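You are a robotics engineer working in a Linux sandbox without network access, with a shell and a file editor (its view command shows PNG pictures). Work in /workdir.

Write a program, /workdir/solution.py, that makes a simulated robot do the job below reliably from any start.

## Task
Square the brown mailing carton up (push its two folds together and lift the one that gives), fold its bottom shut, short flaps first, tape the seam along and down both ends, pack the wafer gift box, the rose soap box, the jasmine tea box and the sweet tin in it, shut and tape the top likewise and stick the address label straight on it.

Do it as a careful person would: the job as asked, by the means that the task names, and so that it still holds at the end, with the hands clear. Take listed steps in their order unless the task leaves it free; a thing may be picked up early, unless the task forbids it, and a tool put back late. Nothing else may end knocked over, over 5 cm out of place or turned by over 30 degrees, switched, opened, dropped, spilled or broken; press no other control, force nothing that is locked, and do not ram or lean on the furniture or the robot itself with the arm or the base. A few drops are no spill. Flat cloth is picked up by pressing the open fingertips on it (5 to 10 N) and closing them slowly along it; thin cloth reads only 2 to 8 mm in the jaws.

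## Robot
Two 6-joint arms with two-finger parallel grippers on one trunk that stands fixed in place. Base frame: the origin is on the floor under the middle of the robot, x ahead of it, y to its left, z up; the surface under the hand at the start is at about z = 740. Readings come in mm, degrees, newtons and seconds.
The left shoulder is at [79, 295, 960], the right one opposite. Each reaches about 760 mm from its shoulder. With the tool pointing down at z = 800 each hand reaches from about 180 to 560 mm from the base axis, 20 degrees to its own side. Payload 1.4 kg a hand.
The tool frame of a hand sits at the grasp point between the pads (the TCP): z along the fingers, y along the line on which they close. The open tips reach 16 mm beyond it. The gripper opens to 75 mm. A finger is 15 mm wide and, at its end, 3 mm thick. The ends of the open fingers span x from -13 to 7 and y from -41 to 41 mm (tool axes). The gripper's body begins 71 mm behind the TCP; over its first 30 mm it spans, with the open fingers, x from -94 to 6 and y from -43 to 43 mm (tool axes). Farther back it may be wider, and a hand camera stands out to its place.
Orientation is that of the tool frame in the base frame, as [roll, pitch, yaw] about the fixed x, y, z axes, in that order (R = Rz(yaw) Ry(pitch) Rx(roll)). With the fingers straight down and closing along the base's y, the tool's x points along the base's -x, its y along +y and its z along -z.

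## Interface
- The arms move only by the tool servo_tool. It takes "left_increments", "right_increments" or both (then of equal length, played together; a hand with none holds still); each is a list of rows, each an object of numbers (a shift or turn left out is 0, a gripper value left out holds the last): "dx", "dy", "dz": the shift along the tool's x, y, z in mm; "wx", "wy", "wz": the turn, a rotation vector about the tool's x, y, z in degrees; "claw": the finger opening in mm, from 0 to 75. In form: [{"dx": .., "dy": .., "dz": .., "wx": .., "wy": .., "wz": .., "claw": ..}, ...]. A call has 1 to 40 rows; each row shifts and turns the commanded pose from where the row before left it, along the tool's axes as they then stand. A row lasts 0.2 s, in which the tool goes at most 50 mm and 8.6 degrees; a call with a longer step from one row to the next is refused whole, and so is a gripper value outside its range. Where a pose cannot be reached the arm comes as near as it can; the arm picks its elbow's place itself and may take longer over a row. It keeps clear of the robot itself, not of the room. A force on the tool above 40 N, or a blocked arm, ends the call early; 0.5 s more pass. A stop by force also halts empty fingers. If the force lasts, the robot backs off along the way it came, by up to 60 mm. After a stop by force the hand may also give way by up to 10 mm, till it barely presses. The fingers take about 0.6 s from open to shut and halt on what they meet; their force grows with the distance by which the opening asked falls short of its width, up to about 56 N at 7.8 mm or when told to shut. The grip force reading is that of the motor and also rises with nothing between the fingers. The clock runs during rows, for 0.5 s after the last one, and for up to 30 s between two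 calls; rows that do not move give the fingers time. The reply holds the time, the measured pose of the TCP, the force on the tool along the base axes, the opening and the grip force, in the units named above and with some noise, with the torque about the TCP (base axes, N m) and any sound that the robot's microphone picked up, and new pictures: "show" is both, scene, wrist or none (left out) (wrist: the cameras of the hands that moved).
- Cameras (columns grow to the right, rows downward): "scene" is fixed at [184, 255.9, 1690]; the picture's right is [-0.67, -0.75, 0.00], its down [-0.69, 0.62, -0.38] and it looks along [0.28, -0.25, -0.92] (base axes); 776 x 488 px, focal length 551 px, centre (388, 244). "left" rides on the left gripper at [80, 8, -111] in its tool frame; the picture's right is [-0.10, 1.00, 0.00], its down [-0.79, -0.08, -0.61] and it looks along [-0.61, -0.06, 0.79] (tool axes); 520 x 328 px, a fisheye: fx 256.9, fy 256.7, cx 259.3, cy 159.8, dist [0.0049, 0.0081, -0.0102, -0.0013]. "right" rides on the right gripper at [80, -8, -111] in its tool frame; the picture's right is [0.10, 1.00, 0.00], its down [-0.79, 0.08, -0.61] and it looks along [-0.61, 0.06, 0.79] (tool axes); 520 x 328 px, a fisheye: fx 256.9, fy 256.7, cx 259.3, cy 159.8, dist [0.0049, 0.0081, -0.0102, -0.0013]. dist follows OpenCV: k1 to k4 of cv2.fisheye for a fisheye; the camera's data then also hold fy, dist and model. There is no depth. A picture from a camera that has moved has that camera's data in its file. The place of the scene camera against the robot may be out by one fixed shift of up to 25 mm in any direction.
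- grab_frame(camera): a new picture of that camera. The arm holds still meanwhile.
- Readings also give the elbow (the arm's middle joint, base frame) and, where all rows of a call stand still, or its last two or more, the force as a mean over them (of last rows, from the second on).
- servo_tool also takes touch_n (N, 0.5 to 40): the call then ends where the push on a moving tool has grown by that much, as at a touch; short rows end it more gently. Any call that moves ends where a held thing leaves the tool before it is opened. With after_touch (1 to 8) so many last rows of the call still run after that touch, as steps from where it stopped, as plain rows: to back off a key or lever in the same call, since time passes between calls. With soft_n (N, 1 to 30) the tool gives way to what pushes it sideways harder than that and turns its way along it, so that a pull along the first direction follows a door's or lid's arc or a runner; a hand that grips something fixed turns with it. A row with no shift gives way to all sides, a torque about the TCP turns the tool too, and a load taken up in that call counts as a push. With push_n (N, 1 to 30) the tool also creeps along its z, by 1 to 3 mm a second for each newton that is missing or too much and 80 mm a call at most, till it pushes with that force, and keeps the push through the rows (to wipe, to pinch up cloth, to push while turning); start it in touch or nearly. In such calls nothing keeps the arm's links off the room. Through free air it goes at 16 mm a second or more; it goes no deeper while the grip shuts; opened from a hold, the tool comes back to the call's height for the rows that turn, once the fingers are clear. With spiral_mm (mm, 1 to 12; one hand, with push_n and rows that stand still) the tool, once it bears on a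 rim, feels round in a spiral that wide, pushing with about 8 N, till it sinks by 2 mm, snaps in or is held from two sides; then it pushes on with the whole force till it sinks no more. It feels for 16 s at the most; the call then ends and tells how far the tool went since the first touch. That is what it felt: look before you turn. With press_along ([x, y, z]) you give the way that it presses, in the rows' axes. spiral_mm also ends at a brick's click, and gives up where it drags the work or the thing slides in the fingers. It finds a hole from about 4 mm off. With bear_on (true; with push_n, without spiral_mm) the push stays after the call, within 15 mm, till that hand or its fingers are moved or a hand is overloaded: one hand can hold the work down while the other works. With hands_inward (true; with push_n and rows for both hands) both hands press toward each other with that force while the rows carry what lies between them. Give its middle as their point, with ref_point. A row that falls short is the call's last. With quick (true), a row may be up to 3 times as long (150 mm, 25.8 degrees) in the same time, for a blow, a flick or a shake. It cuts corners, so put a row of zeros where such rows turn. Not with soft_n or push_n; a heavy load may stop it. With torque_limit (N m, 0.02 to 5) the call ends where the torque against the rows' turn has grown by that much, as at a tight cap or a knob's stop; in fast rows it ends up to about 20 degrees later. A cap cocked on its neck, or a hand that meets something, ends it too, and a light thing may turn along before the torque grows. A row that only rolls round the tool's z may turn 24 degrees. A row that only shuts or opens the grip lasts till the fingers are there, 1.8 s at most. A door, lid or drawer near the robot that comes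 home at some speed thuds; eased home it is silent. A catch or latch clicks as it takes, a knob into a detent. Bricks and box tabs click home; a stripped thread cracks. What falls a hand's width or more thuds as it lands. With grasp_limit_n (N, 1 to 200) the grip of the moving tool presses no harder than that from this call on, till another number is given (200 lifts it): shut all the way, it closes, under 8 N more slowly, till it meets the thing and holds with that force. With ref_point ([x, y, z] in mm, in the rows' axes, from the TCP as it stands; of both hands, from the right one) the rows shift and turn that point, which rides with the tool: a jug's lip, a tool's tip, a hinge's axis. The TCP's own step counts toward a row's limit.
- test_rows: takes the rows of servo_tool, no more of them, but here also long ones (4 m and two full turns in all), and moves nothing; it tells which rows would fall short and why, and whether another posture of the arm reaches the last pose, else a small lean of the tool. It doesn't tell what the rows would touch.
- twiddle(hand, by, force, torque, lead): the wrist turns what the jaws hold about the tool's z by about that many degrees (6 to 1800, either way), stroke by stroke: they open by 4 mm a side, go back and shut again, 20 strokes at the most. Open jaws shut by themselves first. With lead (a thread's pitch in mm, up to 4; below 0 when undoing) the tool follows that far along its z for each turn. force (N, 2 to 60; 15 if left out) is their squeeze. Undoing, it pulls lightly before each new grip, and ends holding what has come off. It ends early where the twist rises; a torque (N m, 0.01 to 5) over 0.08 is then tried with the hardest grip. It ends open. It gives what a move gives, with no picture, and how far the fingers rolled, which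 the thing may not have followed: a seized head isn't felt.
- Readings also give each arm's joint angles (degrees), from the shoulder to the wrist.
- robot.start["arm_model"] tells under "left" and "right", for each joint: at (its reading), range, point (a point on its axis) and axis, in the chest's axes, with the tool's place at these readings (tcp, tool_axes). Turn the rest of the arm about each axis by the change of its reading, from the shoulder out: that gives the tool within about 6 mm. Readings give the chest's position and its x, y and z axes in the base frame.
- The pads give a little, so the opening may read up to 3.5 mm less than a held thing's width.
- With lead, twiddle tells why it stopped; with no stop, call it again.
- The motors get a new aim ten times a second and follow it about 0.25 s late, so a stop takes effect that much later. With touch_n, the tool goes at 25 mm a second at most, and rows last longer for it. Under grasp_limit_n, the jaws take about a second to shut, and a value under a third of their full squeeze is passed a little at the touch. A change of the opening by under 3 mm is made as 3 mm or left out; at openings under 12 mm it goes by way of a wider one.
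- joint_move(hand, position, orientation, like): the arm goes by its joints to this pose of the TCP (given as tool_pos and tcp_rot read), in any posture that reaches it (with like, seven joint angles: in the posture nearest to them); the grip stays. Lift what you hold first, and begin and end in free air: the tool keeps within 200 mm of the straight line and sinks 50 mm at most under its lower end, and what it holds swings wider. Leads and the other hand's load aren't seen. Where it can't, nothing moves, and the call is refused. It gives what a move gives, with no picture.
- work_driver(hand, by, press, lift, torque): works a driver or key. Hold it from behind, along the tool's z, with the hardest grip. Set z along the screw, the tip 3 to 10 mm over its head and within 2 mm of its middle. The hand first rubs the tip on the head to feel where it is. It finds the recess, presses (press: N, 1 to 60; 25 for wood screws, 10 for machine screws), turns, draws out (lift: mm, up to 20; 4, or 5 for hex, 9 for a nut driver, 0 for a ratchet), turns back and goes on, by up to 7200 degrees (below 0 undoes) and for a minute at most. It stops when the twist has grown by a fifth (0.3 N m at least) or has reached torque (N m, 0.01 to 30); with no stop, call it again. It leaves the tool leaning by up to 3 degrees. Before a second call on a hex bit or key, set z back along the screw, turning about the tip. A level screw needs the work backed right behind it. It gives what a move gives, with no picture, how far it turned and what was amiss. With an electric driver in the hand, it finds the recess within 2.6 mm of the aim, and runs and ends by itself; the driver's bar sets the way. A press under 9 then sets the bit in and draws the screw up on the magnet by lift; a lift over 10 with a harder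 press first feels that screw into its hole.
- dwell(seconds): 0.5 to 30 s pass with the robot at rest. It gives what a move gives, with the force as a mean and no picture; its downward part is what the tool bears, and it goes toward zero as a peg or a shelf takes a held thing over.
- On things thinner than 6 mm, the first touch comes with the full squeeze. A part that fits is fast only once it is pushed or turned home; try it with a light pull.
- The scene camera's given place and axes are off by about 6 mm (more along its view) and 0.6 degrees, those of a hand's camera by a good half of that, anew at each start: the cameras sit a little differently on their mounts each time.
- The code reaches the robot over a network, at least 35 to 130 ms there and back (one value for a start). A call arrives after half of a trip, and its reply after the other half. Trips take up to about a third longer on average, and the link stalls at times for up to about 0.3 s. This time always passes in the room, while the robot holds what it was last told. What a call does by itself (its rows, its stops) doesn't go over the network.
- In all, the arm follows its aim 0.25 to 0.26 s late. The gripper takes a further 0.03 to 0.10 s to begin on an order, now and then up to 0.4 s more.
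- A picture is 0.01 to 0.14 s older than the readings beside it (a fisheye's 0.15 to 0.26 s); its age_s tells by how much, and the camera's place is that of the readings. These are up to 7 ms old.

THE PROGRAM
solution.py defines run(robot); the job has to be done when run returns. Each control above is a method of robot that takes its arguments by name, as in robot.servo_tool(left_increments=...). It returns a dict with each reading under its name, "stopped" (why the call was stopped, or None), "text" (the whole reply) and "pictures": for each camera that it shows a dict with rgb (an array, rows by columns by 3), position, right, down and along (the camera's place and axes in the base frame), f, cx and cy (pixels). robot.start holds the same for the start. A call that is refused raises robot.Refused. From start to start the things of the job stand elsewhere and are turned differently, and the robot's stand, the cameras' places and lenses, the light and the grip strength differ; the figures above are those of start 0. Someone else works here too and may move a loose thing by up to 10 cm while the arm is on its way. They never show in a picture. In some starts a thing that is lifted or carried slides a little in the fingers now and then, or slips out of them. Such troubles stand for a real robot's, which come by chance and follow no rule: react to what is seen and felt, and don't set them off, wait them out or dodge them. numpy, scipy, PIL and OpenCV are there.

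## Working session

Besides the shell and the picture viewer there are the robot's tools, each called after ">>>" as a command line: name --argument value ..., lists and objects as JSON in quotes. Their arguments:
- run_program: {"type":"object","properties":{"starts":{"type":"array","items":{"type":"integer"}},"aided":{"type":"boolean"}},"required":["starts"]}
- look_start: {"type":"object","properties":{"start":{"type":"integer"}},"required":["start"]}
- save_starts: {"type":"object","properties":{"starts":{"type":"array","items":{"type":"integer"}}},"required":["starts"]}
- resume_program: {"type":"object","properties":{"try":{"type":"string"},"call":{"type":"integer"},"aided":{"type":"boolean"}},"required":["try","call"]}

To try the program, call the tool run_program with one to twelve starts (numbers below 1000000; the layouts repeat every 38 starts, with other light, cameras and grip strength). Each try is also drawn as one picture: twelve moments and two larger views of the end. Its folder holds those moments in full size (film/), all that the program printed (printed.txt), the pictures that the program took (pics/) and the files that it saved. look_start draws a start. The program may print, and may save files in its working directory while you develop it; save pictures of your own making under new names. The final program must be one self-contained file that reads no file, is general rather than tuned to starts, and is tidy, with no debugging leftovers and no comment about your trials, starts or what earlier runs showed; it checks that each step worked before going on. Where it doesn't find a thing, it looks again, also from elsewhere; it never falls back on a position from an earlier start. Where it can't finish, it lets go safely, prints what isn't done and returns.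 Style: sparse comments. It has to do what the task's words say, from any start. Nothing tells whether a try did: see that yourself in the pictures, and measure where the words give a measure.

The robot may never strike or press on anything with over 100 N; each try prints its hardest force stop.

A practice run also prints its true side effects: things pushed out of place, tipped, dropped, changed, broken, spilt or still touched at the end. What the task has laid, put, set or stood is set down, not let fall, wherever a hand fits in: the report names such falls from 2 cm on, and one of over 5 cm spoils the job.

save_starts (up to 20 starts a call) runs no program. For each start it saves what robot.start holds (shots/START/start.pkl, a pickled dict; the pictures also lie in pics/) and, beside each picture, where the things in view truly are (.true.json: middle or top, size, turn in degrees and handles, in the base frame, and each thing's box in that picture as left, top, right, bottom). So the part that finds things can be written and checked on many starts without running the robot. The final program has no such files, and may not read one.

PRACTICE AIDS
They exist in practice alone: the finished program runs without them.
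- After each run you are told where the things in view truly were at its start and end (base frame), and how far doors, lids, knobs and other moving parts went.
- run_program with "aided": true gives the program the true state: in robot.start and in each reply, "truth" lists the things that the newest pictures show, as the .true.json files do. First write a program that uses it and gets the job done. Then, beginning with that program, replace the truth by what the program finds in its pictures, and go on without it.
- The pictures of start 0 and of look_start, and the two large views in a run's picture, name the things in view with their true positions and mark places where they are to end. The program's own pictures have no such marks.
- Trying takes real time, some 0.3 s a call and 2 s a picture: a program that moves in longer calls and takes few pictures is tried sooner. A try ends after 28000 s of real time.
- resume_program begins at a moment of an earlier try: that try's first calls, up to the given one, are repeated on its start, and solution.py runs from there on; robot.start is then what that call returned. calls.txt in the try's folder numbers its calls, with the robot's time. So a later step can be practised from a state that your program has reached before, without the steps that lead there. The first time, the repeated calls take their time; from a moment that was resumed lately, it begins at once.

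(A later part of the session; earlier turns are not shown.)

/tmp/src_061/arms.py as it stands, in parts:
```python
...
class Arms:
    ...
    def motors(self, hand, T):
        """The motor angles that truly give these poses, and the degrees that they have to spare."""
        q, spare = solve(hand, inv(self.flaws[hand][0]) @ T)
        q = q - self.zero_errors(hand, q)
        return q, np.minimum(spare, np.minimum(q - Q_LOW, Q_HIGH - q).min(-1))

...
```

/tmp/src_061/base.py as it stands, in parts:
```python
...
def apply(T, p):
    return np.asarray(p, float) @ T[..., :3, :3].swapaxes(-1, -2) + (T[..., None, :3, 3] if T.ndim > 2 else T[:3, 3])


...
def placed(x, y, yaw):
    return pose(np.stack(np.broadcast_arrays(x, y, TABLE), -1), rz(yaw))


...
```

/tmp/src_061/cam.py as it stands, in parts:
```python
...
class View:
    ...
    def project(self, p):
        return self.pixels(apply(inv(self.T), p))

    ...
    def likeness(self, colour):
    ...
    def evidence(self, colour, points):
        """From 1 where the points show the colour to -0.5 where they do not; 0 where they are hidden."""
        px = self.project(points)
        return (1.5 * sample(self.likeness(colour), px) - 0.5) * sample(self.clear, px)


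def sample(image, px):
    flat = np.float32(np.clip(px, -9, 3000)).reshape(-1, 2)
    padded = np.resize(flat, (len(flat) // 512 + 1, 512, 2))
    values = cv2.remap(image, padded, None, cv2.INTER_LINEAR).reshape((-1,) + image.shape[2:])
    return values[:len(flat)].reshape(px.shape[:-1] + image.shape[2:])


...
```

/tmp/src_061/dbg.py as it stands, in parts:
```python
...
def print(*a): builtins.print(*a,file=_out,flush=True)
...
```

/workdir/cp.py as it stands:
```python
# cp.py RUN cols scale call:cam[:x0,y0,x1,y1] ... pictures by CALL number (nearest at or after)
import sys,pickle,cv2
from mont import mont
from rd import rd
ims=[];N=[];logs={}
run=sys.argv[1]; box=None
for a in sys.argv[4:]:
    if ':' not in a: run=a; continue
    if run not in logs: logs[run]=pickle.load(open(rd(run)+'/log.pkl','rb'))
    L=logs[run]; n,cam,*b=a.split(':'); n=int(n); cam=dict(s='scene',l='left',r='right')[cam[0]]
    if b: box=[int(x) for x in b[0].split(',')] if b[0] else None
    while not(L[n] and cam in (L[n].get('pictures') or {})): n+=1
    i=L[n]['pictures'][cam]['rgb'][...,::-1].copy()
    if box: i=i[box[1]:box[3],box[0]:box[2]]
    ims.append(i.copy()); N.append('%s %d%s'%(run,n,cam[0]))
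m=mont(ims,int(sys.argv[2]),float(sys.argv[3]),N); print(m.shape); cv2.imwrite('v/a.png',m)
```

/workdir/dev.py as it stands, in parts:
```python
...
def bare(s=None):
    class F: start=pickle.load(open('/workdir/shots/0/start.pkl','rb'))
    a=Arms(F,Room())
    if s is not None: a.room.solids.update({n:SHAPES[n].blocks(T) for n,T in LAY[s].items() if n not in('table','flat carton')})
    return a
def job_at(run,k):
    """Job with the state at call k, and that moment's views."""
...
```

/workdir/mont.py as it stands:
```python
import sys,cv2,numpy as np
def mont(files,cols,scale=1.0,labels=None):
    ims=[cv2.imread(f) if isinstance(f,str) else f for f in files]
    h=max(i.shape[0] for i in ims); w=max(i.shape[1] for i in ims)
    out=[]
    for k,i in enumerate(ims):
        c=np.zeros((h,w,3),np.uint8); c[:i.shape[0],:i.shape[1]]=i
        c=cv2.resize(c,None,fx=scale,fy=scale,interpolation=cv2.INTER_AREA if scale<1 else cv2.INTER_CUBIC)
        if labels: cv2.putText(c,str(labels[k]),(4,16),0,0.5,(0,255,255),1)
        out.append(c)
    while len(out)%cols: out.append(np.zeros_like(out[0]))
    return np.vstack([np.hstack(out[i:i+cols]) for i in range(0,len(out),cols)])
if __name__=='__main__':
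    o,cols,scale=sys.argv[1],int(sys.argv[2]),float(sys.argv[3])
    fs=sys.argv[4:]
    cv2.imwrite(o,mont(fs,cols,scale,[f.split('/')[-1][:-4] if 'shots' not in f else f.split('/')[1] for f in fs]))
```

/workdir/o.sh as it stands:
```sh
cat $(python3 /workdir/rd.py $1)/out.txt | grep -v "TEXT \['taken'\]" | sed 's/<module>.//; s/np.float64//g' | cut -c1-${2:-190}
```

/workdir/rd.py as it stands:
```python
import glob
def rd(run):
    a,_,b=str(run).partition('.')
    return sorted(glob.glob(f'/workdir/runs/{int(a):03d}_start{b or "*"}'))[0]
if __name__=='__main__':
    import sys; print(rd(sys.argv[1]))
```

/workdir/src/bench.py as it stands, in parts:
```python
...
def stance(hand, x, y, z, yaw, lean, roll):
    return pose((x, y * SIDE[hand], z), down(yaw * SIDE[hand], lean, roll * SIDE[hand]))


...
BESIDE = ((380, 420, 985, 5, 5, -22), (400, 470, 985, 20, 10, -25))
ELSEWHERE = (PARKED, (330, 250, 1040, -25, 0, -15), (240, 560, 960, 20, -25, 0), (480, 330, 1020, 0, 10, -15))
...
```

```bash
cd /workdir && cat src/shapes.py; python3 cp.py 62.0 2 1 392:scene:250,100,600,350 395:right
```

```text
# ---------------------------------------------------------------- the things
# A carton's frame lies on the table under its middle: x away from the robot, y to the left along the seam.

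HALF_W, HALF_L, WALL, FLAP, BOARD = 75.0, 105.0, 101.0, 76.5, 3.8
OUT_W, OUT_L = HALF_W + BOARD, HALF_L + BOARD
HALF_TUBE = WALL / 2 + FLAP
RIM = {"bottom": FLAP + WALL, "top": BOARD / 2 + WALL}
ROLLER, ROLL, HANDLE = vec(141, -51, 30), vec(36.5, 7.3, 30), vec(-52, -21, 30)
GOODS = {"wafer gift box": (110, 50, 34, "yellow"), "rose soap box": (80, 52, 30, "pink"),
         "jasmine tea box": (75, 50, 38, "teal"), "sweet tin": (52, 52, 35, "shiny red")}
TOP_ONLY = dict(rings=(1,), uprights=False)
BEAM = slab((-70, -420, 810), (180, 400, 865), "grey")


class Shape:
    """A thing's parts, and how its angles arrange them in its frame."""

    def __init__(self, parts, arrange=None, angles=(), leeway=(), yaws=(-90, 90), doubt=400, probes=None):
        self.parts, self.angles, self.leeway, self.yaws, self.doubt = parts, vec(*angles), leeway, yaws, doubt
        self.arrange = arrange or (lambda angles: pose(np.zeros((len(parts), 3))))
        corners = [apply(T, part.corners) for part, T in zip(parts, self.arrange(self.angles))]
        self.outline = cv2.convexHull(np.float32(np.vstack(corners)[:, :2]))[:, 0]
        rng = np.random.default_rng(0)
        count = 40 // len(parts) + 1
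        inner = [(part.colour, 0.9 * rng.dirichlet(np.full(len(c), 1.5 / len(c)), count) @ c + 0.1 * c.mean(0))
                 for part, c in zip(parts, corners)]
        ways = rz(np.arange(0, 360, 22.5))[:, :, 0]
        reach = [next(r for r in range(0, 400, 4) if cv2.pointPolygonTest(
            self.outline, tuple(map(float, self.outline.mean(0) + r * way[:2])), True) < -12) for way in ways]
        self.probes = probes or inner + [("table", vec(*self.outline.mean(0), 0) + ways * np.c_[reach])]

    def blocks(self, T):
        return [block(T @ P, part.corners.min(0), part.corners.max(0))
                for part, P in zip(self.parts, self.arrange(self.angles))]


def carton_panels(shear, upper, lower):
    """Poses of the walls (far, left, near, right) and their flaps, about the middle of the upright tube."""
    poses = []
    for i in range(4):
        middle = vec(0, HALF_L, 0) if i % 2 else HALF_W * vec(cos(shear), sin(shear), 0)
        wall = pose(middle * (1 if i < 2 else -1), rz(90 * i + shear * (i % 2))) @ pose((BOARD / 2, 0, 0))
        hinge = UP * (WALL / 2 - BOARD * (i % 2))
        poses += [wall, wall @ pose(hinge, ry(-upper[i])), wall @ pose(-hinge, rx(180) @ ry(-lower))]
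    return np.array(poses)


def carton_shape(end, flaps=(0, 0, 0, 0), leeway=(0.01,) * 5, shear=0):
    """The carton with its bottom or its top end up, or lying with its open end toward the robot."""
    parts = []
    for half, short in [(HALF_L, 0), (HALF_W, BOARD)] * 2:
        parts += [slab((-BOARD / 2, -half, short - WALL / 2), (BOARD / 2, half, WALL / 2 - short), "card")]
        parts += [slab((-BOARD / 2, 2 - half, 0), (BOARD / 2, half - 2, FLAP - short / 3), "card")] * 2

    def arrange(a):
        if end in RIM:
            return raised(carton_panels(a[0], a[1:], 90 * (end == "top")), RIM[end] - WALL / 2)
        body = pose((0, HALF_W * sin(a[0]), BOARD + HALF_W * cos(a[0])), ry(-90))
        return body @ carton_panels(a[0], a[1:], 90 * (end == "tipped"))

    shape = Shape(parts, arrange, (shear, *flaps), leeway)
    shape.end = end
    return shape


class Loose(Shape):
    """A thing that can be picked up, lying turned by R. Let go when turned by onward, it falls toward its proper face."""

    def __init__(self, parts, R, onward, balls, weight, squeeze, **search):
        def resting(R):
            return pose(-UP * min((part.corners @ R[2]).min() for part in parts), R)

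        self.lie, self.weight, self.squeeze = resting(R), weight, squeeze
        super().__init__(parts, lambda angles: np.array([self.lie] * len(parts)), **search)
        self.tipped = None if onward is None else resting(onward) @ inv(self.lie)
        self.balls = np.c_[apply(self.lie, balls[:, :3]), balls[:, 3]]
        self.width, self.holds, self.turns = None, [], (0, 180)

    def load(self, grip):
        return dict(grip=grip, width=self.width, weight=self.weight, middle=apply(inv(grip), self.balls[:, :3].mean(0)),
                    balls=np.c_[apply(inv(grip), self.balls[:, :3]), self.balls[:, 3]])


def good_lies(x, y, z, colour):
    part = drum((0, 0), x / 2, -z / 2, z / 2, colour) if x == y else slab((-x / 2, -y / 2, -z / 2), (x / 2, y / 2, z / 2), colour)
    balls = vec(*product((17 - x / 2, 0, x / 2 - 17), (-10, 10), [0], [22]))
    for R, onward in [(rx(0), None), (rx(90), rx(42)), (rx(90) @ rz(90), rx(52) @ rz(90))][:3 - (x == y)]:
        is_round = x == y and onward is None
        shape = Loose([part], R, onward, balls, 1, 11 if colour == "teal" else 22, yaws=(0, 1) if is_round else (-90, 90))
        length, shape.width, height = np.abs(R) @ (x, y, z)
        shape.holds = [(0, 0, height - 15), (22 - length / 2, 0, height - 15)][:1 + (length > 60)]
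        shape.turns = range(0, 360, 30 if is_round else 180)
        yield shape


def gun_lies():
    parts = [drum(ROLL, 36, 56, 58, "red", **TOP_ONLY), drum(ROLL, 54, 6.5, 54.5, "tape"),
             slab((-152, -32, 16), (-23, -10, 44), "red"), drum(ROLLER, 11.5, 0, 57, "dark")]
    balls = vec((141, -51, 44, 14), (141, -51, 16, 14), (115, -35, 15, 16), (*ROLL, 30), (-138, -21, 30, 18),
                (-105, -21, 30, 18), (-70, -21, 30, 18), *[(*(ROLL + rz(a) @ (28, 0, 0)), 28) for a in range(0, 360, 60)])
    on_back, on_front = ry(-21.8) @ rx(-90), ry(-6) @ rx(90)
    for R, onward in ((rx(0), None), (on_back, rx(45) @ on_back), (on_front, rx(-45) @ on_front), (rx(180), rx(-14) @ on_back)):
        shape = Loose(parts[int(abs(R[2, 2]) < 0.5):], R, onward, balls, 4.5, 200, yaws=(-180, 180), doubt=900)
        shape.width, shape.holds = np.abs(R[1]) @ (0, 22, 28), [apply(shape.lie, HANDLE) + (4, 0, -13)]
        yield shape


def leaflet_shape():
    sheet, across = pose((-96, 0, 2), ry(28)), range(-200, 201, 25)
    margin = [(0, y, 14) for y in across] + list(product([0], (-203, 203), range(40, 290, 40)))
    table = [(-110, y, 0) for y in across] + list(product((-90, -70, -50), (-228, 228), [0]))
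    drawings = list(product([0], (-148, -135, -122, -13, 0, 13, 122, 135, 148), (45, 130, 215)))
    return Shape([slab((0, -210, 0), (1, 210, 297), "paper")], lambda a: sheet[None], doubt=20000,
                 probes=[("paper", apply(sheet, margin)), ("table", vec(*table)), ("card", apply(sheet, drawings))])


LIES = {"gun": list(gun_lies()), **{name: list(good_lies(*size)) for name, size in GOODS.items()}}
SHAPES = {
    "flat carton": Shape([slab((-127, -255, 9), (127, -45, 12.9), "card", **TOP_ONLY),
                          slab((-122, -150, 0), (122, 0, BOARD), "card", **TOP_ONLY),
                          slab((-127, -105, 0), (127, 105, 4.5), "card", **TOP_ONLY)],
                         lambda a: np.array([pose(), pose((0, 105, 3.5), rx(-2)), pose()]), yaws=(-75, 75)),
    "feeder": Shape([slab((-83.5, -38.5, 75), (31.5, 38.5, 76), "white", **TOP_ONLY),
                     slab((-51, -59, 0), (58, 59, 74.3), "grey")], doubt=3000),
    "leaflet": leaflet_shape(),
    **{name: lies[0] for name, lies in LIES.items()}}


def finger_shape():
    """Straight stretches of the open fingers' outline as the hand's own camera sees it."""
    plates = [Prism(outline, -0.1, 0, "black", uprights=False, only=(0,)) for outline in (
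        [(-35.5, 0), (-54.6, -30), (0, -30)], [(64.9, -42), (52.3, -12), (38, -42)], [(48.6, -2), (45.8, 14), (38, -2)])]
    poses = np.array([pose((0, 41.5, 0), rx(90))] + [pose((0, 0, 0), rz(90) @ rx(90))] * 2)
    return plates * 2, np.vstack([poses, np.diag([1, -1, 1, 1]) @ poses])
(250, 700, 3)
```

View /workdir/v/a.png

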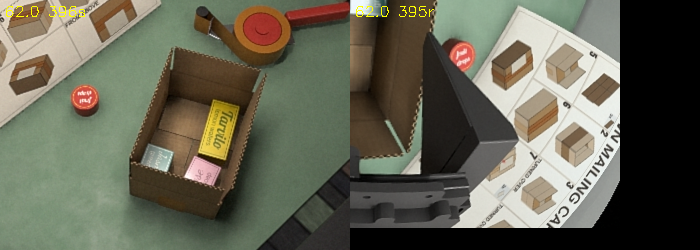

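```bash
cd /workdir && cat > /tmp/e.py <<'EOF'
from dev import *
ims=[]
for k,c in((395,'right'),(393,'scene')):
    j,V=job_at('62.0',k); v=V[c]
    S=j.eyes.places['carton']
    pts=apply(S, list(product(range(-65, 66, 5), range(-95, 96, 5), [35])))
    e=v.evidence('teal',pts)
    im=np.uint8(np.clip(v.rgb[...,::-1]*255*(0.6+0.4*v.clear[...,None]),0,255)).copy()
    if c=='right':
        ims+= [im.copy(), np.uint8(np.dstack([v.likeness('teal')*255]*3))]
    P=apply(S,list(product(range(15,56,10),range(30,90,10),[41])))
    print(c,(e>.5).sum(),sample(v.hsv,v.project(P))[::3]*(1,100,100))
cv2.imwrite('v/a.png',np.hstack(ims))
j,V=job_at('62.6',280)
for c,v in V.items():
    P=apply(placed(420,123,0),list(product(range(-45,46,30),(-20,0,20),[34])))
    print(c,sample(v.hsv,v.project(P))*(1,100,100))
a=bare()
for p in ELSEWHERE+BESIDE: print(p,[a.motors(h,stance(h,*p))[1] for h in HANDS])
EOF
python3 - < /tmp/e.py
```

```text
right 8 [[ 29.9  38.2  39.1]
 [ 27.9  36.3  37.2]
 [ 86.1   7.4  31.9]
 [115.3   8.6  33.6]
 [271.2   1.2 101.8]
 [276.4   1.4 101.9]
 [123.6   0.4  98.5]
 [280.1   1.2 101.7]
 [152.4   5.7  76.4]
 [160.8   7.8  74.9]]
scene 2 [[ 31.1  41.   59.4]
 [ 33.   39.3  41.7]
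 [108.5   9.9  64.1]
 [ 40.5  26.5  46.8]
 [161.2  12.4  90.6]
 [ 62.4  13.5  55.2]
 [150.3   9.1  86.5]
 [ 43.3  18.3  59.4]
 [164.3   9.9  68.9]
 [ 42.1  14.9  54.5]]
scene [[ 55.9  30.4  92.3]
 [ 57.3  35.3  92.5]
 [ 56.6  43.4  87.9]
 [216.4   3.   95.3]
 [ 59.9  21.7  85. ]
 [ 57.9  36.5  90.8]
 [ 64.9   7.4  92.9]
 [ 60.5  23.6  82.7]
 [ 58.4  36.   91.9]
 [ 54.6  27.   80.2]
 [ 61.   31.6  93.1]
 [ 59.2  38.9  91.7]]
right [[ 54.3  61.9  75. ]
 [ 55.5  37.4  84. ]
 [ 54.7  29.9  83.8]
 [ 16.7   4.1  84.1]
 [344.3   2.6  83.7]
 [341.4   2.9  83.8]
 [ 57.4  25.7  79.4]
 [ 61.5  22.9  74.6]
 [  0.    0.    0. ]
 [  0.    0.    0. ]
 [  0.    0.    0. ]
 [  0.    0.    0. ]]
(290, 420, 985, 0, 0, -20) [np.float64(-0.2773861751688713), np.float64(-0.2773861751688713)]
(330, 250, 1040, -25, 0, -15) [np.float64(-8.294093765003524), np.float64(-8.294093765003524)]
(240, 560, 960, 20, -25, 0) [np.float64(-11.314440992563675), np.float64(-11.314440992563675)]
(480, 330, 1020, 0, 10, -15) [np.float64(-8.219550735144622), np.float64(-8.219550735144622)]
(380, 420, 985, 5, 5, -22) [np.float64(0.6624364742202715), np.float64(0.6624364742202715)]
(400, 470, 985, 20, 10, -25) [np.float64(6.202160567173124), np.float64(6.202160567173124)]
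```

View /workdir/v/a.png

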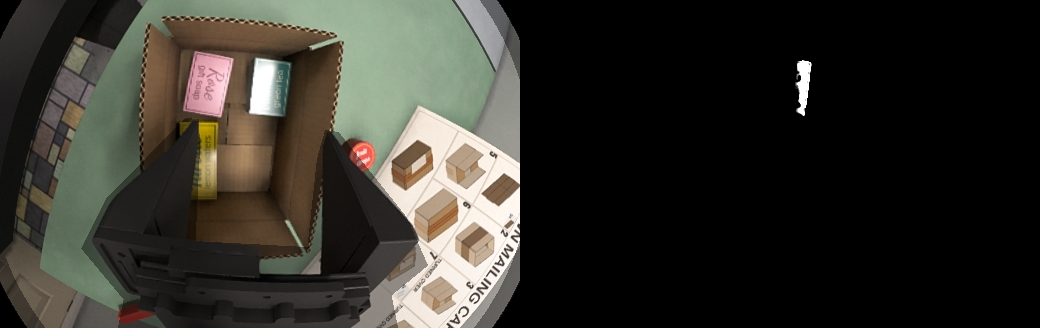

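```bash
cd /workdir && for s in 27 9 18 29 0 6; do echo "== $s"; sh o.sh 62.$s 200 | awk '/fold_long|fold the long/{f=1} f{print; n++} n>22{exit}' | sed 's/ \(rose\|wafer\|jasmine\|sweet\) [a-z]* *\[[^;]*;\?//g' | cut -c1-130 | grep -v "travel" | head -17; done
```

```text
== 27
   chose fold the long flaps 19.7 (63 0) (1, 0.0s)
#88 seal/fold_long l t 169.8 [449  64 978] e [-2 -4 -3] F [-0.2  0.8 -0.8] op 50.0
#89 fold_long/grip l t 170.8 [451  64 978] e [ 0 -5 -3] F [-1.4  0.3 -0.1] op 2.6
#90 seal/fold_long l t 171.6 [451  64 978] e [ 0 -5 -3] F [-0.6 -0.   0. ] op 2.6
#92 seal/fold_long r t 176.0 [356 -58 932] e [-4  9 14] F [1.6 0.8 2.5] op 74.9
#93 seal/fold_long l t 178.9 [411  50 956] e [ 18 -16  33] F [-1.3  1.5  5.5] op 2.8
#94 seal/fold_long r t 180.3 [ 364  -55 1036] e [-7  8  5] F [ 0.6 -0.2 -0.3] op 74.8
#95 seal/fold_long l t 181.9 [401  43 951] e [ 17 -19  44] F [-1.7  4.  13.8] op 3.3
#97 seal/fold_long r t 186.5 [318 -55 996] e [-9  2 10] F [ 1.  -0.2  1.1] op 49.8
#98 seal/fold_long r t 187.7 [325 -52 997] e [-13   0   7] F [-1.1 -0.6  0. ] op 29.9
#99 seal/fold_long l t 192.5 [411  58 942] e [18  4  6] F [5.2 1.9 1.6] op 2.6
#99 seal/fold_long r t 192.5 [355 -43 960] e [-12  17  60] F [-5.7 -1.9 20.5] op 31.2
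    T bbf=58 bw=91 fbf=0 ftf=-14 lbf=86 ltf=1 lw=88 rbf=88 rw=88 c inside [426 -36 910] -66.0 ; sweet 
#101 seal/fold_long l t 194.9 [363  42 922] e [ 35 -24  37] F [ 0.3 -0.9  5.4] op 31.4
#102 seal/fold_long l t 198.5 [364  44 915] e [ 30 -36  39] F [ 1.1 -3.   7.5] op 42.4
    T bbf=40 bw=88 fbf=3 ftf=-21 lbf=115 ltf=0 lw=91 rbf=87 rw=91 c inside [433 -39 909] -62.0 ; sweet
#104 seal/fold_long r t 202.3 [390 -37 954] e [-9 33 63] F [-2.7  1.7 18.8] op 25.9
== 9
   chose fold the long flaps 19.5 (63 0) (1, 0.0s)
#87 seal/fold_long l t 171.9 [445  69 982] e [-5  0  1] F [-0.2  0.6  0.1] op 50.0
#88 fold_long/grip l t 172.9 [445  69 982] e [-5  0  1] F [-1.2 -0.1 -0.1] op 2.7
#89 seal/fold_long l t 173.7 [445  69 982] e [-5  0  1] F [-1.1  0.2  0.8] op 2.7
#91 seal/fold_long r t 178.0 [359 -60 926] e [-3  8  8] F [-2.9 -1.2  1.3] op 74.8
#92 seal/fold_long l t 181.0 [405  52 958] e [ 13 -15  35] F [1.4 1.3 5.6] op 2.7
#93 seal/fold_long r t 182.4 [ 370  -57 1031] e [-4  7  0] F [1.5 1.4 0.5] op 74.8
#94 seal/fold_long l t 184.0 [398  47 944] e [ 14 -15  37] F [0.4 1.8 6.5] op 2.7
#96 seal/fold_long r t 188.6 [324 -53 997] e [-4  5 11] F [1.5 1.2 0.7] op 49.7
#97 seal/fold_long r t 189.8 [332 -49 996] e [-8  5  6] F [-1.6  0.5 -1.1] op 29.7
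#98 seal/fold_long l t 194.6 [406  56 944] e [13  2  8] F [5.5 2.4 1.1] op 2.4
#98 seal/fold_long r t 194.6 [360 -40 961] e [-10  20  60] F [-5.8 -3.6 21.7] op 31.3
    T bbf=59 bw=91 fbf=7 ftf=-10 lbf=87 ltf=1 lw=88 rbf=88 rw=88 c inside [428 -41 911] -66.0 ; sw
#100 seal/fold_long l t 197.1 [366  46 928] e [ 37 -20  43] F [-0.2  4.6  7.2] op 31.1
#101 seal/fold_long l t 200.6 [361  48 924] e [ 29 -31  48] F [-1.   2.5 12.8] op 42.1
    T bbf=39 bw=87 fbf=10 ftf=-21 lbf=110 ltf=1 lw=92 rbf=87 rw=92 c inside [443 -43 908] -66.0 ; 
#103 seal/fold_long r t 204.5 [395 -39 954] e [-8 30 63] F [-2.7  2.2 20.4] op 26.2
== 18
   chose fold the long flaps 19.1 (63 0) (1, 0.0s)
#77 seal/fold_long l t 160.6 [470  71 983] e [-2  3  2] F [-1.3  1.1  0.1] op 49.9
#78 fold_long/grip l t 161.7 [471  70 984] e [-1  2  3] F [-0.7  0.5  0.6] op 2.5
#79 seal/fold_long l t 162.5 [471  70 984] e [-1  2  3] F [-0.5  0.2 -0. ] op 2.5
#81 seal/fold_long r t 167.0 [382 -61 928] e [-1  6  9] F [0.7 1.1 1.7] op 74.8
#82 seal/fold_long l t 170.1 [428  54 965] e [ 14 -11  43] F [-0.4  1.4  5. ] op 2.5
#83 seal/fold_long r t 171.6 [ 392  -60 1029] e [-1  4 -2] F [-1.5 -1.1 -2.5] op 74.8
#84 seal/fold_long l t 173.2 [418  51 952] e [ 13 -10  45] F [ 0.2 -0.3  6.2] op 2.5
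#86 seal/fold_long r t 178.0 [345 -58 991] e [-3  0  4] F [ 0.  -0.2 -0.1] op 49.8
#87 seal/fold_long r t 179.2 [356 -53 993] e [-5  0  4] F [-1.2  0.2 -0.4] op 29.8
#88 seal/fold_long l t 183.9 [421  54 952] e [ 5  1 17] F [ 1.9 -0.3  2.4] op 2.5
#88 seal/fold_long r t 183.9 [390 -38 966] e [ 0 22 66] F [-1.5 -3.4 17.4] op 30.9
    T bbf=59 bw=90 fbf=43 ftf=-3 lbf=87 ltf=1 lw=89 rbf=88 rw=89 c inside [436 -44 911] -70.0 ; sweet
#90 seal/fold_long l t 186.7 [399  56 937] e [50 -7 54] F [ 0.6  5.  10.6] op 31.3
#91 seal/fold_long l t 190.4 [401  60 931] e [ 46 -17  56] F [-0.4  4.2 14.2] op 42.1
    T bbf=90 bw=88 fbf=43 ftf=-2 lbf=90 ltf=1 lw=91 rbf=90 rw=91 c inside [438 -48 911] -70.0 ; sweet
#93 seal/fold_long r t 194.5 [391 -48 950] e [-31  22  61] F [-3.4 -0.5 17.8] op 26.7
== 29
   chose fold the long flaps 19.5 (63 0) (1, 0.0s)
#76 seal/fold_long l t 160.2 [452  72 976] e [ 0  4 -5] F [-0.7  0.6  1.1] op 50.0
#77 fold_long/grip l t 161.3 [452  71 978] e [ 0  3 -3] F [-2.6  0.2 -0.5] op 2.5
#78 seal/fold_long l t 162.2 [452  71 978] e [ 0  3 -3] F [-1.3  0.4 -0.1] op 2.5
#80 seal/fold_long r t 166.6 [369 -68 924] e [5 1 5] F [1.2 0.6 0.7] op 74.9
#81 seal/fold_long l t 169.7 [410  58 958] e [16 -8 36] F [0.4 0.3 4.2] op 2.5
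#82 seal/fold_long r t 171.1 [ 380  -65 1025] e [ 5 -1 -6] F [-2.8 -2.3 -3.4] op 74.9
#83 seal/fold_long l t 172.6 [399  54 945] e [13 -7 39] F [ 1.7 -1.2  2.4] op 2.5
#85 seal/fold_long r t 177.7 [335 -54 986] e [ 5  5 -1] F [0.4 0.7 2.2] op 49.9
#86 seal/fold_long r t 178.9 [345 -50 986] e [ 3  4 -4] F [-2.2  0.1 -0.5] op 29.9
#87 seal/fold_long l t 183.5 [399  56 947] e [ 3  3 11] F [0.2 0.7 2.7] op 2.5
#87 seal/fold_long r t 183.5 [382 -38 934] e [11 23 33] F [-0.8  0.2  7.3] op 29.7
    T bbf=59 bw=91 fbf=89 ftf=-1 lbf=89 ltf=1 lw=88 rbf=89 rw=88 c inside [410 -44 911] -69.0 ; sweet ti
#89 seal/fold_long l t 186.2 [379  49 934] e [ 49 -15  50] F [1.2 1.1 6.9] op 32.0
#90 seal/fold_long l t 189.8 [374  47 928] e [ 39 -31  53] F [ 0.2 -0.4 12.3] op 41.9
    T bbf=90 bw=91 fbf=90 ftf=2 lbf=90 ltf=1 lw=88 rbf=90 rw=88 c inside [406 -45 911] -69.0 ; sweet ti 
#92 seal/fold_long r t 193.8 [414 -44 930] e [10 26 39] F [ 2.5  0.7 12.7] op 25.6
== 0
   chose fold the long flaps 18.3 (63 0) (1, 0.0s)
#98 seal/fold_long l t 188.2 [443  69 987] e [-6 -2  6] F [-3.1  0.6  0.6] op 50.1
#99 fold_long/grip l t 189.4 [445  68 989] e [-5 -3  8] F [-0.6  0.1  0.1] op 2.5
#100 seal/fold_long l t 190.2 [444  68 989] e [-5 -3  8] F [-0.8  0.5 -0.1] op 2.5
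#102 seal/fold_long r t 194.4 [361 -58 932] e [-1  8 14] F [1.2 1.9 1.9] op 74.8
#103 seal/fold_long l t 197.4 [400  52 971] e [  9 -16  48] F [ 0.7 -0.4  3.9] op 2.5
#104 seal/fold_long r t 198.8 [ 367  -58 1040] e [-5  4  9] F [-2.3 -2.5 -3.1] op 74.8
#105 seal/fold_long l t 200.2 [388  49 957] e [  6 -15  50] F [0.5 0.3 3.5] op 2.5
#107 seal/fold_long r t 204.8 [ 326  -49 1000] e [-2  7 13] F [-0.9 -0.3  1.6] op 49.8
#108 seal/fold_long r t 205.9 [336 -47 997] e [-3  5  7] F [-3.7 -0.2 -2.2] op 29.7
#109 seal/fold_long l t 210.7 [391  51 958] e [-2 -5 22] F [ 1.2 -0.2  3.7] op 2.5
#109 seal/fold_long r t 210.7 [375 -32 962] e [ 7 27 61] F [ 0.4 -3.9 15.7] op 31.9
    T bbf=59 bw=91 fbf=59 ftf=-2 lbf=88 ltf=0 lw=88 rbf=88 rw=88 c inside [411 -47 911] -70.0 ; sweet ti
#111 seal/fold_long l t 213.1 [371  42 942] e [ 43 -26  57] F [0.7 1.6 5.2] op 31.9
#112 seal/fold_long l t 216.7 [368  42 936] e [ 36 -38  60] F [ 0.  -0.1 12. ] op 42.0
    T bbf=90 bw=91 fbf=90 ftf=4 lbf=90 ltf=0 lw=88 rbf=90 rw=88 c inside [403 -50 911] -70.0 ; sweet ti 
#114 seal/fold_long r t 220.5 [407 -41 933] e [ 6 26 42] F [ 1.6  0.5 12.5] op 25.5
== 6
   chose fold the long flaps 18.0 (63 0) (1, 0.0s)
#107 seal/fold_long l t 199.1 [443  74 982] e [-6  4  2] F [-1.9  0.5  0.1] op 49.7
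#108 fold_long/grip l t 200.3 [444  73 984] e [-5  4  3] F [-0.3  0.   0. ] op 2.5
#109 seal/fold_long l t 201.1 [444  73 984] e [-5  4  3] F [-0.1  0.1  0.3] op 2.5
#111 seal/fold_long r t 205.4 [360 -49 930] e [-1 19 12] F [-1.1 -0.7  0.8] op 74.9
#112 seal/fold_long l t 208.4 [400  58 964] e [10 -8 42] F [0.2 0.5 4.8] op 2.5
#113 seal/fold_long r t 209.8 [ 370  -48 1035] e [-2 16  4] F [-2.7 -3.1 -3.2] op 74.9
#114 seal/fold_long l t 211.2 [391  56 951] e [ 8 -6 44] F [-0.1 -0.6  4.6] op 2.5
#116 seal/fold_long r t 216.0 [ 321  -52 1000] e [-6  7 13] F [ 1.6 -0.2  1.7] op 49.7
#117 seal/fold_long r t 217.3 [332 -48 998] e [-7  7  9] F [3.5 1.5 1.1] op 29.9
#118 seal/fold_long l t 221.9 [392  56 953] e [-1  2 17] F [ 0.8 -0.8  2.7] op 2.5
#118 seal/fold_long r t 221.9 [371 -34 945] e [ 3 27 44] F [-0.6 -0.6  8.5] op 29.5
    T bbf=59 bw=92 fbf=90 ftf=0 lbf=90 ltf=1 lw=88 rbf=90 rw=88 c inside [409 -45 911] -69.0 ;
#120 seal/fold_long l t 224.5 [370  44 939] e [ 43 -21  54] F [1.9 0.  5.4] op 32.0
#121 seal/fold_long l t 228.1 [370  47 933] e [ 39 -32  58] F [ 0.1 -0.1 12.1] op 41.8
    T bbf=90 bw=92 fbf=90 ftf=2 lbf=90 ltf=1 lw=87 rbf=90 rw=87 c inside [403 -47 911] -68.0 ;
#123 seal/fold_long r t 232.0 [404 -42 937] e [ 3 27 46] F [ 0.6  0.3 11.9] op 25.6
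```

```bash
cd /workdir && sed -n '/def fold_long/,/def squeeze/p' /tmp/src_061/carton.py; cat src/tape.py
```

```text
    def fold_long(self, end):
        """The right hand keeps the short flaps down till the left one has turned the far flap over them.
        Then it folds the near flap, while the left one steadies the carton and ends holding both flaps down."""
        arms, S = self.arms, self.eyes.places["carton"]
        far, close = (min(a, 45) * (a > 10) for a in self.eyes.shapes["carton"].angles[1::2])

        def finger(h, angle, roll, opening, r=54, inward=0, downward=0):
            x, z = HALF_W - r * sin(angle) + BOARD * cos(angle), RIM[end] + r * cos(angle) + BOARD * sin(angle)
            y, lean = style[h]
            T = S @ pose((SIDE[h] * x, y, z), ry(-roll)) @ tips((-SIDE[h] * opening / 2, 0, 6), down(-90 * SIDE[h], lean))
            return pressing(h, T, S[:3, :3] @ vec(-SIDE[h] * inward, -SIDE[h] * 0.3 * inward, -downward))

        def folding(h, angle, roll, opening, r, force=8.5):
            return finger(h, angle, roll, opening, r, force * cos(angle), force * sin(angle))

        def twisting(angle, inward, downward):
            T = finger(LEFT, angle, angle, BOARD, 54, inward)
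            return pressing(LEFT, T, -downward * UP, apply(inv(T) @ S, (0, style[LEFT][0], RIM[end])))

        def plan(option):
            y, lean, roll = option
            style.update({LEFT: (y, lean), RIGHT: (y - 48, 50)})
            stages = (12, 36, 54), (30, 38, 54), (50, 42, 50), (70, 46, 45), (90, 52, 42), (90, 62, 42)
            return (S @ tips([(-30, 0, RIM[end] + 100), (-40, 0, RIM[end] - 14)], down(0, vec(25, 12), roll)),
                    {LEFT: finger(LEFT, far, far, BOARD), RIGHT: finger(RIGHT, 0, 15, BOARD)},
                    {LEFT: np.array([twisting(b, 8.5 * cos(a), 1.5) for a, b, r in stages]),
                     RIGHT: np.array([folding(RIGHT, a, 15, 30, r) for a, b, r in stages])})

        def rate(option):
            hold, start, paths = plan(option)
            first = {LEFT: np.array([start[LEFT], twisting(36, 0, 0)]), RIGHT: hold}
            return min(arms.ease_both(first, ("carton",), 50), arms.ease_both(paths, ("carton",), 30),
                       arms.ease(RIGHT, raised(start[RIGHT], 45), ("carton",), other=False))

        style = {}
        hold, start, paths = plan(choose(product((60, 70, 80), (50, 60, 70), (0, 5)), rate, "fold the long flaps"))
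        if min(far, close) > 33:
            arms.travel(LEFT, raised(finger(LEFT, 45, 0, 74, 58), 45), claw=74)
            for angle, opening, r, force in ((45, 74, 58, 4), (60, 60, 54, 9), (75, 48, 54, 12), (90, 42, 54, 13)):
                arms.go(LEFT, finger(LEFT, angle, 0, opening, r, 0, force), claw=opening, speed=60, rest=1)
            return self.note("carton", S, shut_carton(end))
        arms.travel(LEFT, raised(start[LEFT] @ pose(-far * UP), 45 - far), claw=50)
        arms.go(LEFT, start[LEFT], speed=100)
        if not 0.8 < arms.grip(LEFT, 0) < 9:
            raise Trouble("the flap is not in the fingers")
        if max(far, close) < 30:
            arms.travel(RIGHT, hold[0], claw=75)
            arms.go(RIGHT, hold[1], speed=120)
            arms.go(LEFT, [twisting(max(a, far), 0, 4.5) for a in (5, 20, 36)], speed=60, turn=25)
            arms.go(RIGHT, hold[0], speed=150)
        arms.travel(RIGHT, raised(start[RIGHT], 45), claw=50)
        arms.go(RIGHT, start[RIGHT], speed=100)
        arms.go(RIGHT, finger(RIGHT, 0, 15, 30), claw=30, speed=30)
        arms.move(paths, speed=60, turn=25)
        pic('scene')
        arms.go(LEFT, [folding(LEFT, 62, 50, 32, 54, 6), folding(LEFT, 72, 20, 32, 52, 9)], claw=32, speed=80)
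        arms.go(LEFT, [folding(LEFT, 80, 0, 42, 53, 11), folding(LEFT, 90, 0, 42, 53, 13)], claw=42, speed=60, rest=20)
        away = finger(RIGHT, 90, 15, 30, 42)
        arms.go(RIGHT, [away, shifted(away, S[:3, :3] @ vec(0, -80, 60))], speed=100)
        pic('scene')
        self.note("carton", S, shut_carton(end))

    def squeeze(self, middles, leans, half, force, roll, wide=0, hover=70):


# ---------------------------------------------------------------- taping

TAPING_GRIP = pose(HANDLE, down(180, -20))
PRESS, DRAG = 7.5, 1.0


def gun_at(S, y, z, angle):
    """The gun upright over the seam with its roller's axle at y, z and its handle raised by angle."""
    return S @ pose((0, y, z), rx(angle) @ vec((0, 0, -1), (-1, 0, 0), (0, 1, 0))) @ pose(-ROLLER)


class Taper(Folder):
    """Works the tape gun with the right hand, while the left one holds the carton."""

    def gun_cost(self, T):
        """How badly the gun lies here for the grip that taping needs."""
        return worry(self.grip_ease("gun", RIGHT, raised(T @ TAPING_GRIP, 8)), 10) / 4 + worry(self.out_of_way("gun", T), 0)

    def return_gun(self):
        def cost(T):
            miss = inv(self.homes["gun"]) @ T
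            return np.where((norm(miss[:, :3, 3]) < 20) & (miss[:, 0, 0] > cos(10)), 0, np.inf)

        if "gun" in self.homes:
            self.look_round()
            self.bring("gun", cost)
        return True

    def take_gun(self):
        def plan(T):
            if self.gun_cost(T) == np.inf:
                raise Trouble("the tape gun has been moved")
            return RIGHT, TAPING_GRIP, 60

        self.pick("gun", plan, alone=False)

    def roller(self, y, z, angle=88, inward=0, downward=0):
        S = self.eyes.places["carton"]
        grip = self.arms.load[RIGHT]["grip"]
        return pressing(RIGHT, gun_at(S, y, z, angle) @ grip, inward * S[:3, 1] - downward * UP, apply(inv(grip), ROLLER))

    def roller_at(self):
        return apply(inv(self.eyes.places["carton"]) @ self.arms.at(RIGHT) @ inv(self.arms.load[RIGHT]["grip"]), ROLLER)

    def roll(self, path, speed=50, **options):
        """Leads the gun along, and counts how often the tape is heard to run."""
        self.arms.go(RIGHT, path, speed=speed, **options)
        return (self.arms.reading.get("heard") or "").count("rip")

    def cut(self, y, top):
        self.roll([self.roller(y, top + 12, 95), self.roller(y - 60, top + 105, 105)], 150)
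        if "snap" not in (self.arms.reading.get("heard") or ""):
            self.roll(self.roller(y - 120, top + 105, 105), 150)

    def tack(self, end):
        """A short strip holds the flaps shut, which frees the left hand."""
        arms, top = self.arms, RIM[end] + 14
        self.take_gun()
        for press in PRESS + vec(0.5, 2.5, 4):
            arms.travel(RIGHT, self.roller(-97, top + 45))
            runs = self.roll([self.roller(-97, top + 5), self.roller(-97, top, 88, 0, press)], rest=1)
            runs += self.roll([self.roller(y, top, 88, DRAG, press) for y in (-80, -55, -30)])
            self.cut(-30, top)
            if runs >= 2:
                return arms.go(LEFT, shifted(arms.at(LEFT), 60 * UP + 40 * self.eyes.places["carton"][:3, 1]), speed=100)
        raise Trouble("the tape did not take")

    def tape(self, end):
        """Runs a strip up the right end and along the seam, while the left hand braces the other end."""
        arms, S = self.arms, self.eyes.places["carton"]
        rim, top, wall = RIM[end], RIM[end] + 14, -OUT_L - 12

        def brace(lean, out=0, above=0):
            return S @ tips((0, OUT_L + out - 30 * cos(25), rim + BOARD + above - 30 * sin(25)), down(0, lean, -25))

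        def both(*stages, **options):
            arms.move({RIGHT: [self.roller(y, z, 92, n) for y, z, n in stages],
                       LEFT: [pressing(LEFT, brace(lean), -9 * UP - 0.7 * n * S[:3, 1]) for y, z, n in stages]}, **options)

        if not arms.load[RIGHT]:
            self.take_gun()
        arms.travel(RIGHT, self.roller(wall - 35, rim - 20, 92))
        lean = choose((0, 12, 24), lambda l: arms.ease(LEFT, [brace(l), brace(l, 14, 50)], ("carton",), 60), "brace the carton")
        arms.travel(LEFT, brace(lean, 14, 50), claw=60)
        arms.move({LEFT: [brace(lean, 14, 5), pressing(LEFT, brace(lean, 8), -5 * UP)],
                   RIGHT: self.roller(wall - 20, rim - 68, 92)}, speed=70)
        both((wall - 4, rim - 68, 0), (wall, rim - 68, 5.5), speed=60, rest=1)
        both(*[(wall, z, 5.5) for z in (rim - 48, rim - 28, rim - 6)], speed=40)
        edge = self.roller_at()[1] + 4
        both((edge - 8, rim + 2, 3), (edge - 4, top + 12, DRAG), (edge + 6, top + 12, DRAG), speed=60, rest=1)
        self.roll([self.roller(edge + 6, top, 88, DRAG, n) for n in (0, PRESS)], 80)
        pic('scene')
        if self.roller_at()[2] < top - 12:
            raise Trouble("the roller did not get over the edge")
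        along = self.roll([self.roller(y, top, 88, DRAG, PRESS) for y in (-70, -35, -10)])
        arms.go(LEFT, [brace(lean, 8), brace(lean, 20, 50)], speed=100)
        self.park(LEFT)
        along += self.roll([self.roller(y, top, 88, DRAG, PRESS) for y in (25, 60, edge + 200)])
        self.cut(edge + 200, top)
        print('runs', along)
        self.put(RIGHT, arms.load[RIGHT]["taken"])

    def taped(self, end):
        """Whether tape shows all down the right end, along the seam and down the left end. It is redder than the card."""
        def redness(view, track, xs):
            px = view.project(apply(self.eyes.places["carton"], vec(*track)[:, None] + np.outer(xs, (1, 0, 0))))
            seen = sample(view.clear, px)
            rgb = (sample(view.rgb, px) * seen[..., None]).sum(1) + 1e-6
            return np.where(seen.mean(1) > 0.2, np.log(rgb[:, 0] / rgb[:, 2]), np.nan)

        walls, seam = {}, np.nan
        for h in HANDS:
            track = [(0, SIDE[h] * OUT_L, RIM[end] - d) for d in (44, 33, 22, 11)] + [(0, y, RIM[end] + BOARD) for y in range(-99, 100, 18)]
            for place in (PARKED, *BESIDE):
                self.park(h, place=place)
                view = self.eyes.view(h)
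                excess = redness(view, track, range(-14, 15, 2)) - redness(view, track, np.r_[-56:-33:3, 35:57:3])
                print('   tape', h, np.int_(np.nan_to_num(100 * excess, nan=-99)))
                walls[h], seam = np.all(excess[:4] > 0.1), np.fmax(seam, excess[4:])
                if np.isfinite(excess[:4]).all():
                    break
        return walls[RIGHT], np.all(seam > 0.25), walls[LEFT]

    def seal(self, end):
        """Does what comes next toward shutting and taping the upper end."""
        flaps = self.flaps(end)
        if min(flaps[1::2]) < 50 and max(flaps[::2]) < 25:
            return self.fold_short(end)
        shut = min(flaps[::2]) > 75
        right, seam, left = self.taped(end) if shut else (False,) * 3
        if right and seam and left:
            return True
        self.look_round()
        self.turn(WORK_YAW + 180 * (right and not left))
        if self.bring("gun", self.gun_cost):
            self.turn(WORK_YAW)
        if not shut:
            self.fold_long(end)
            self.tack(end)
        self.tape(end)
```

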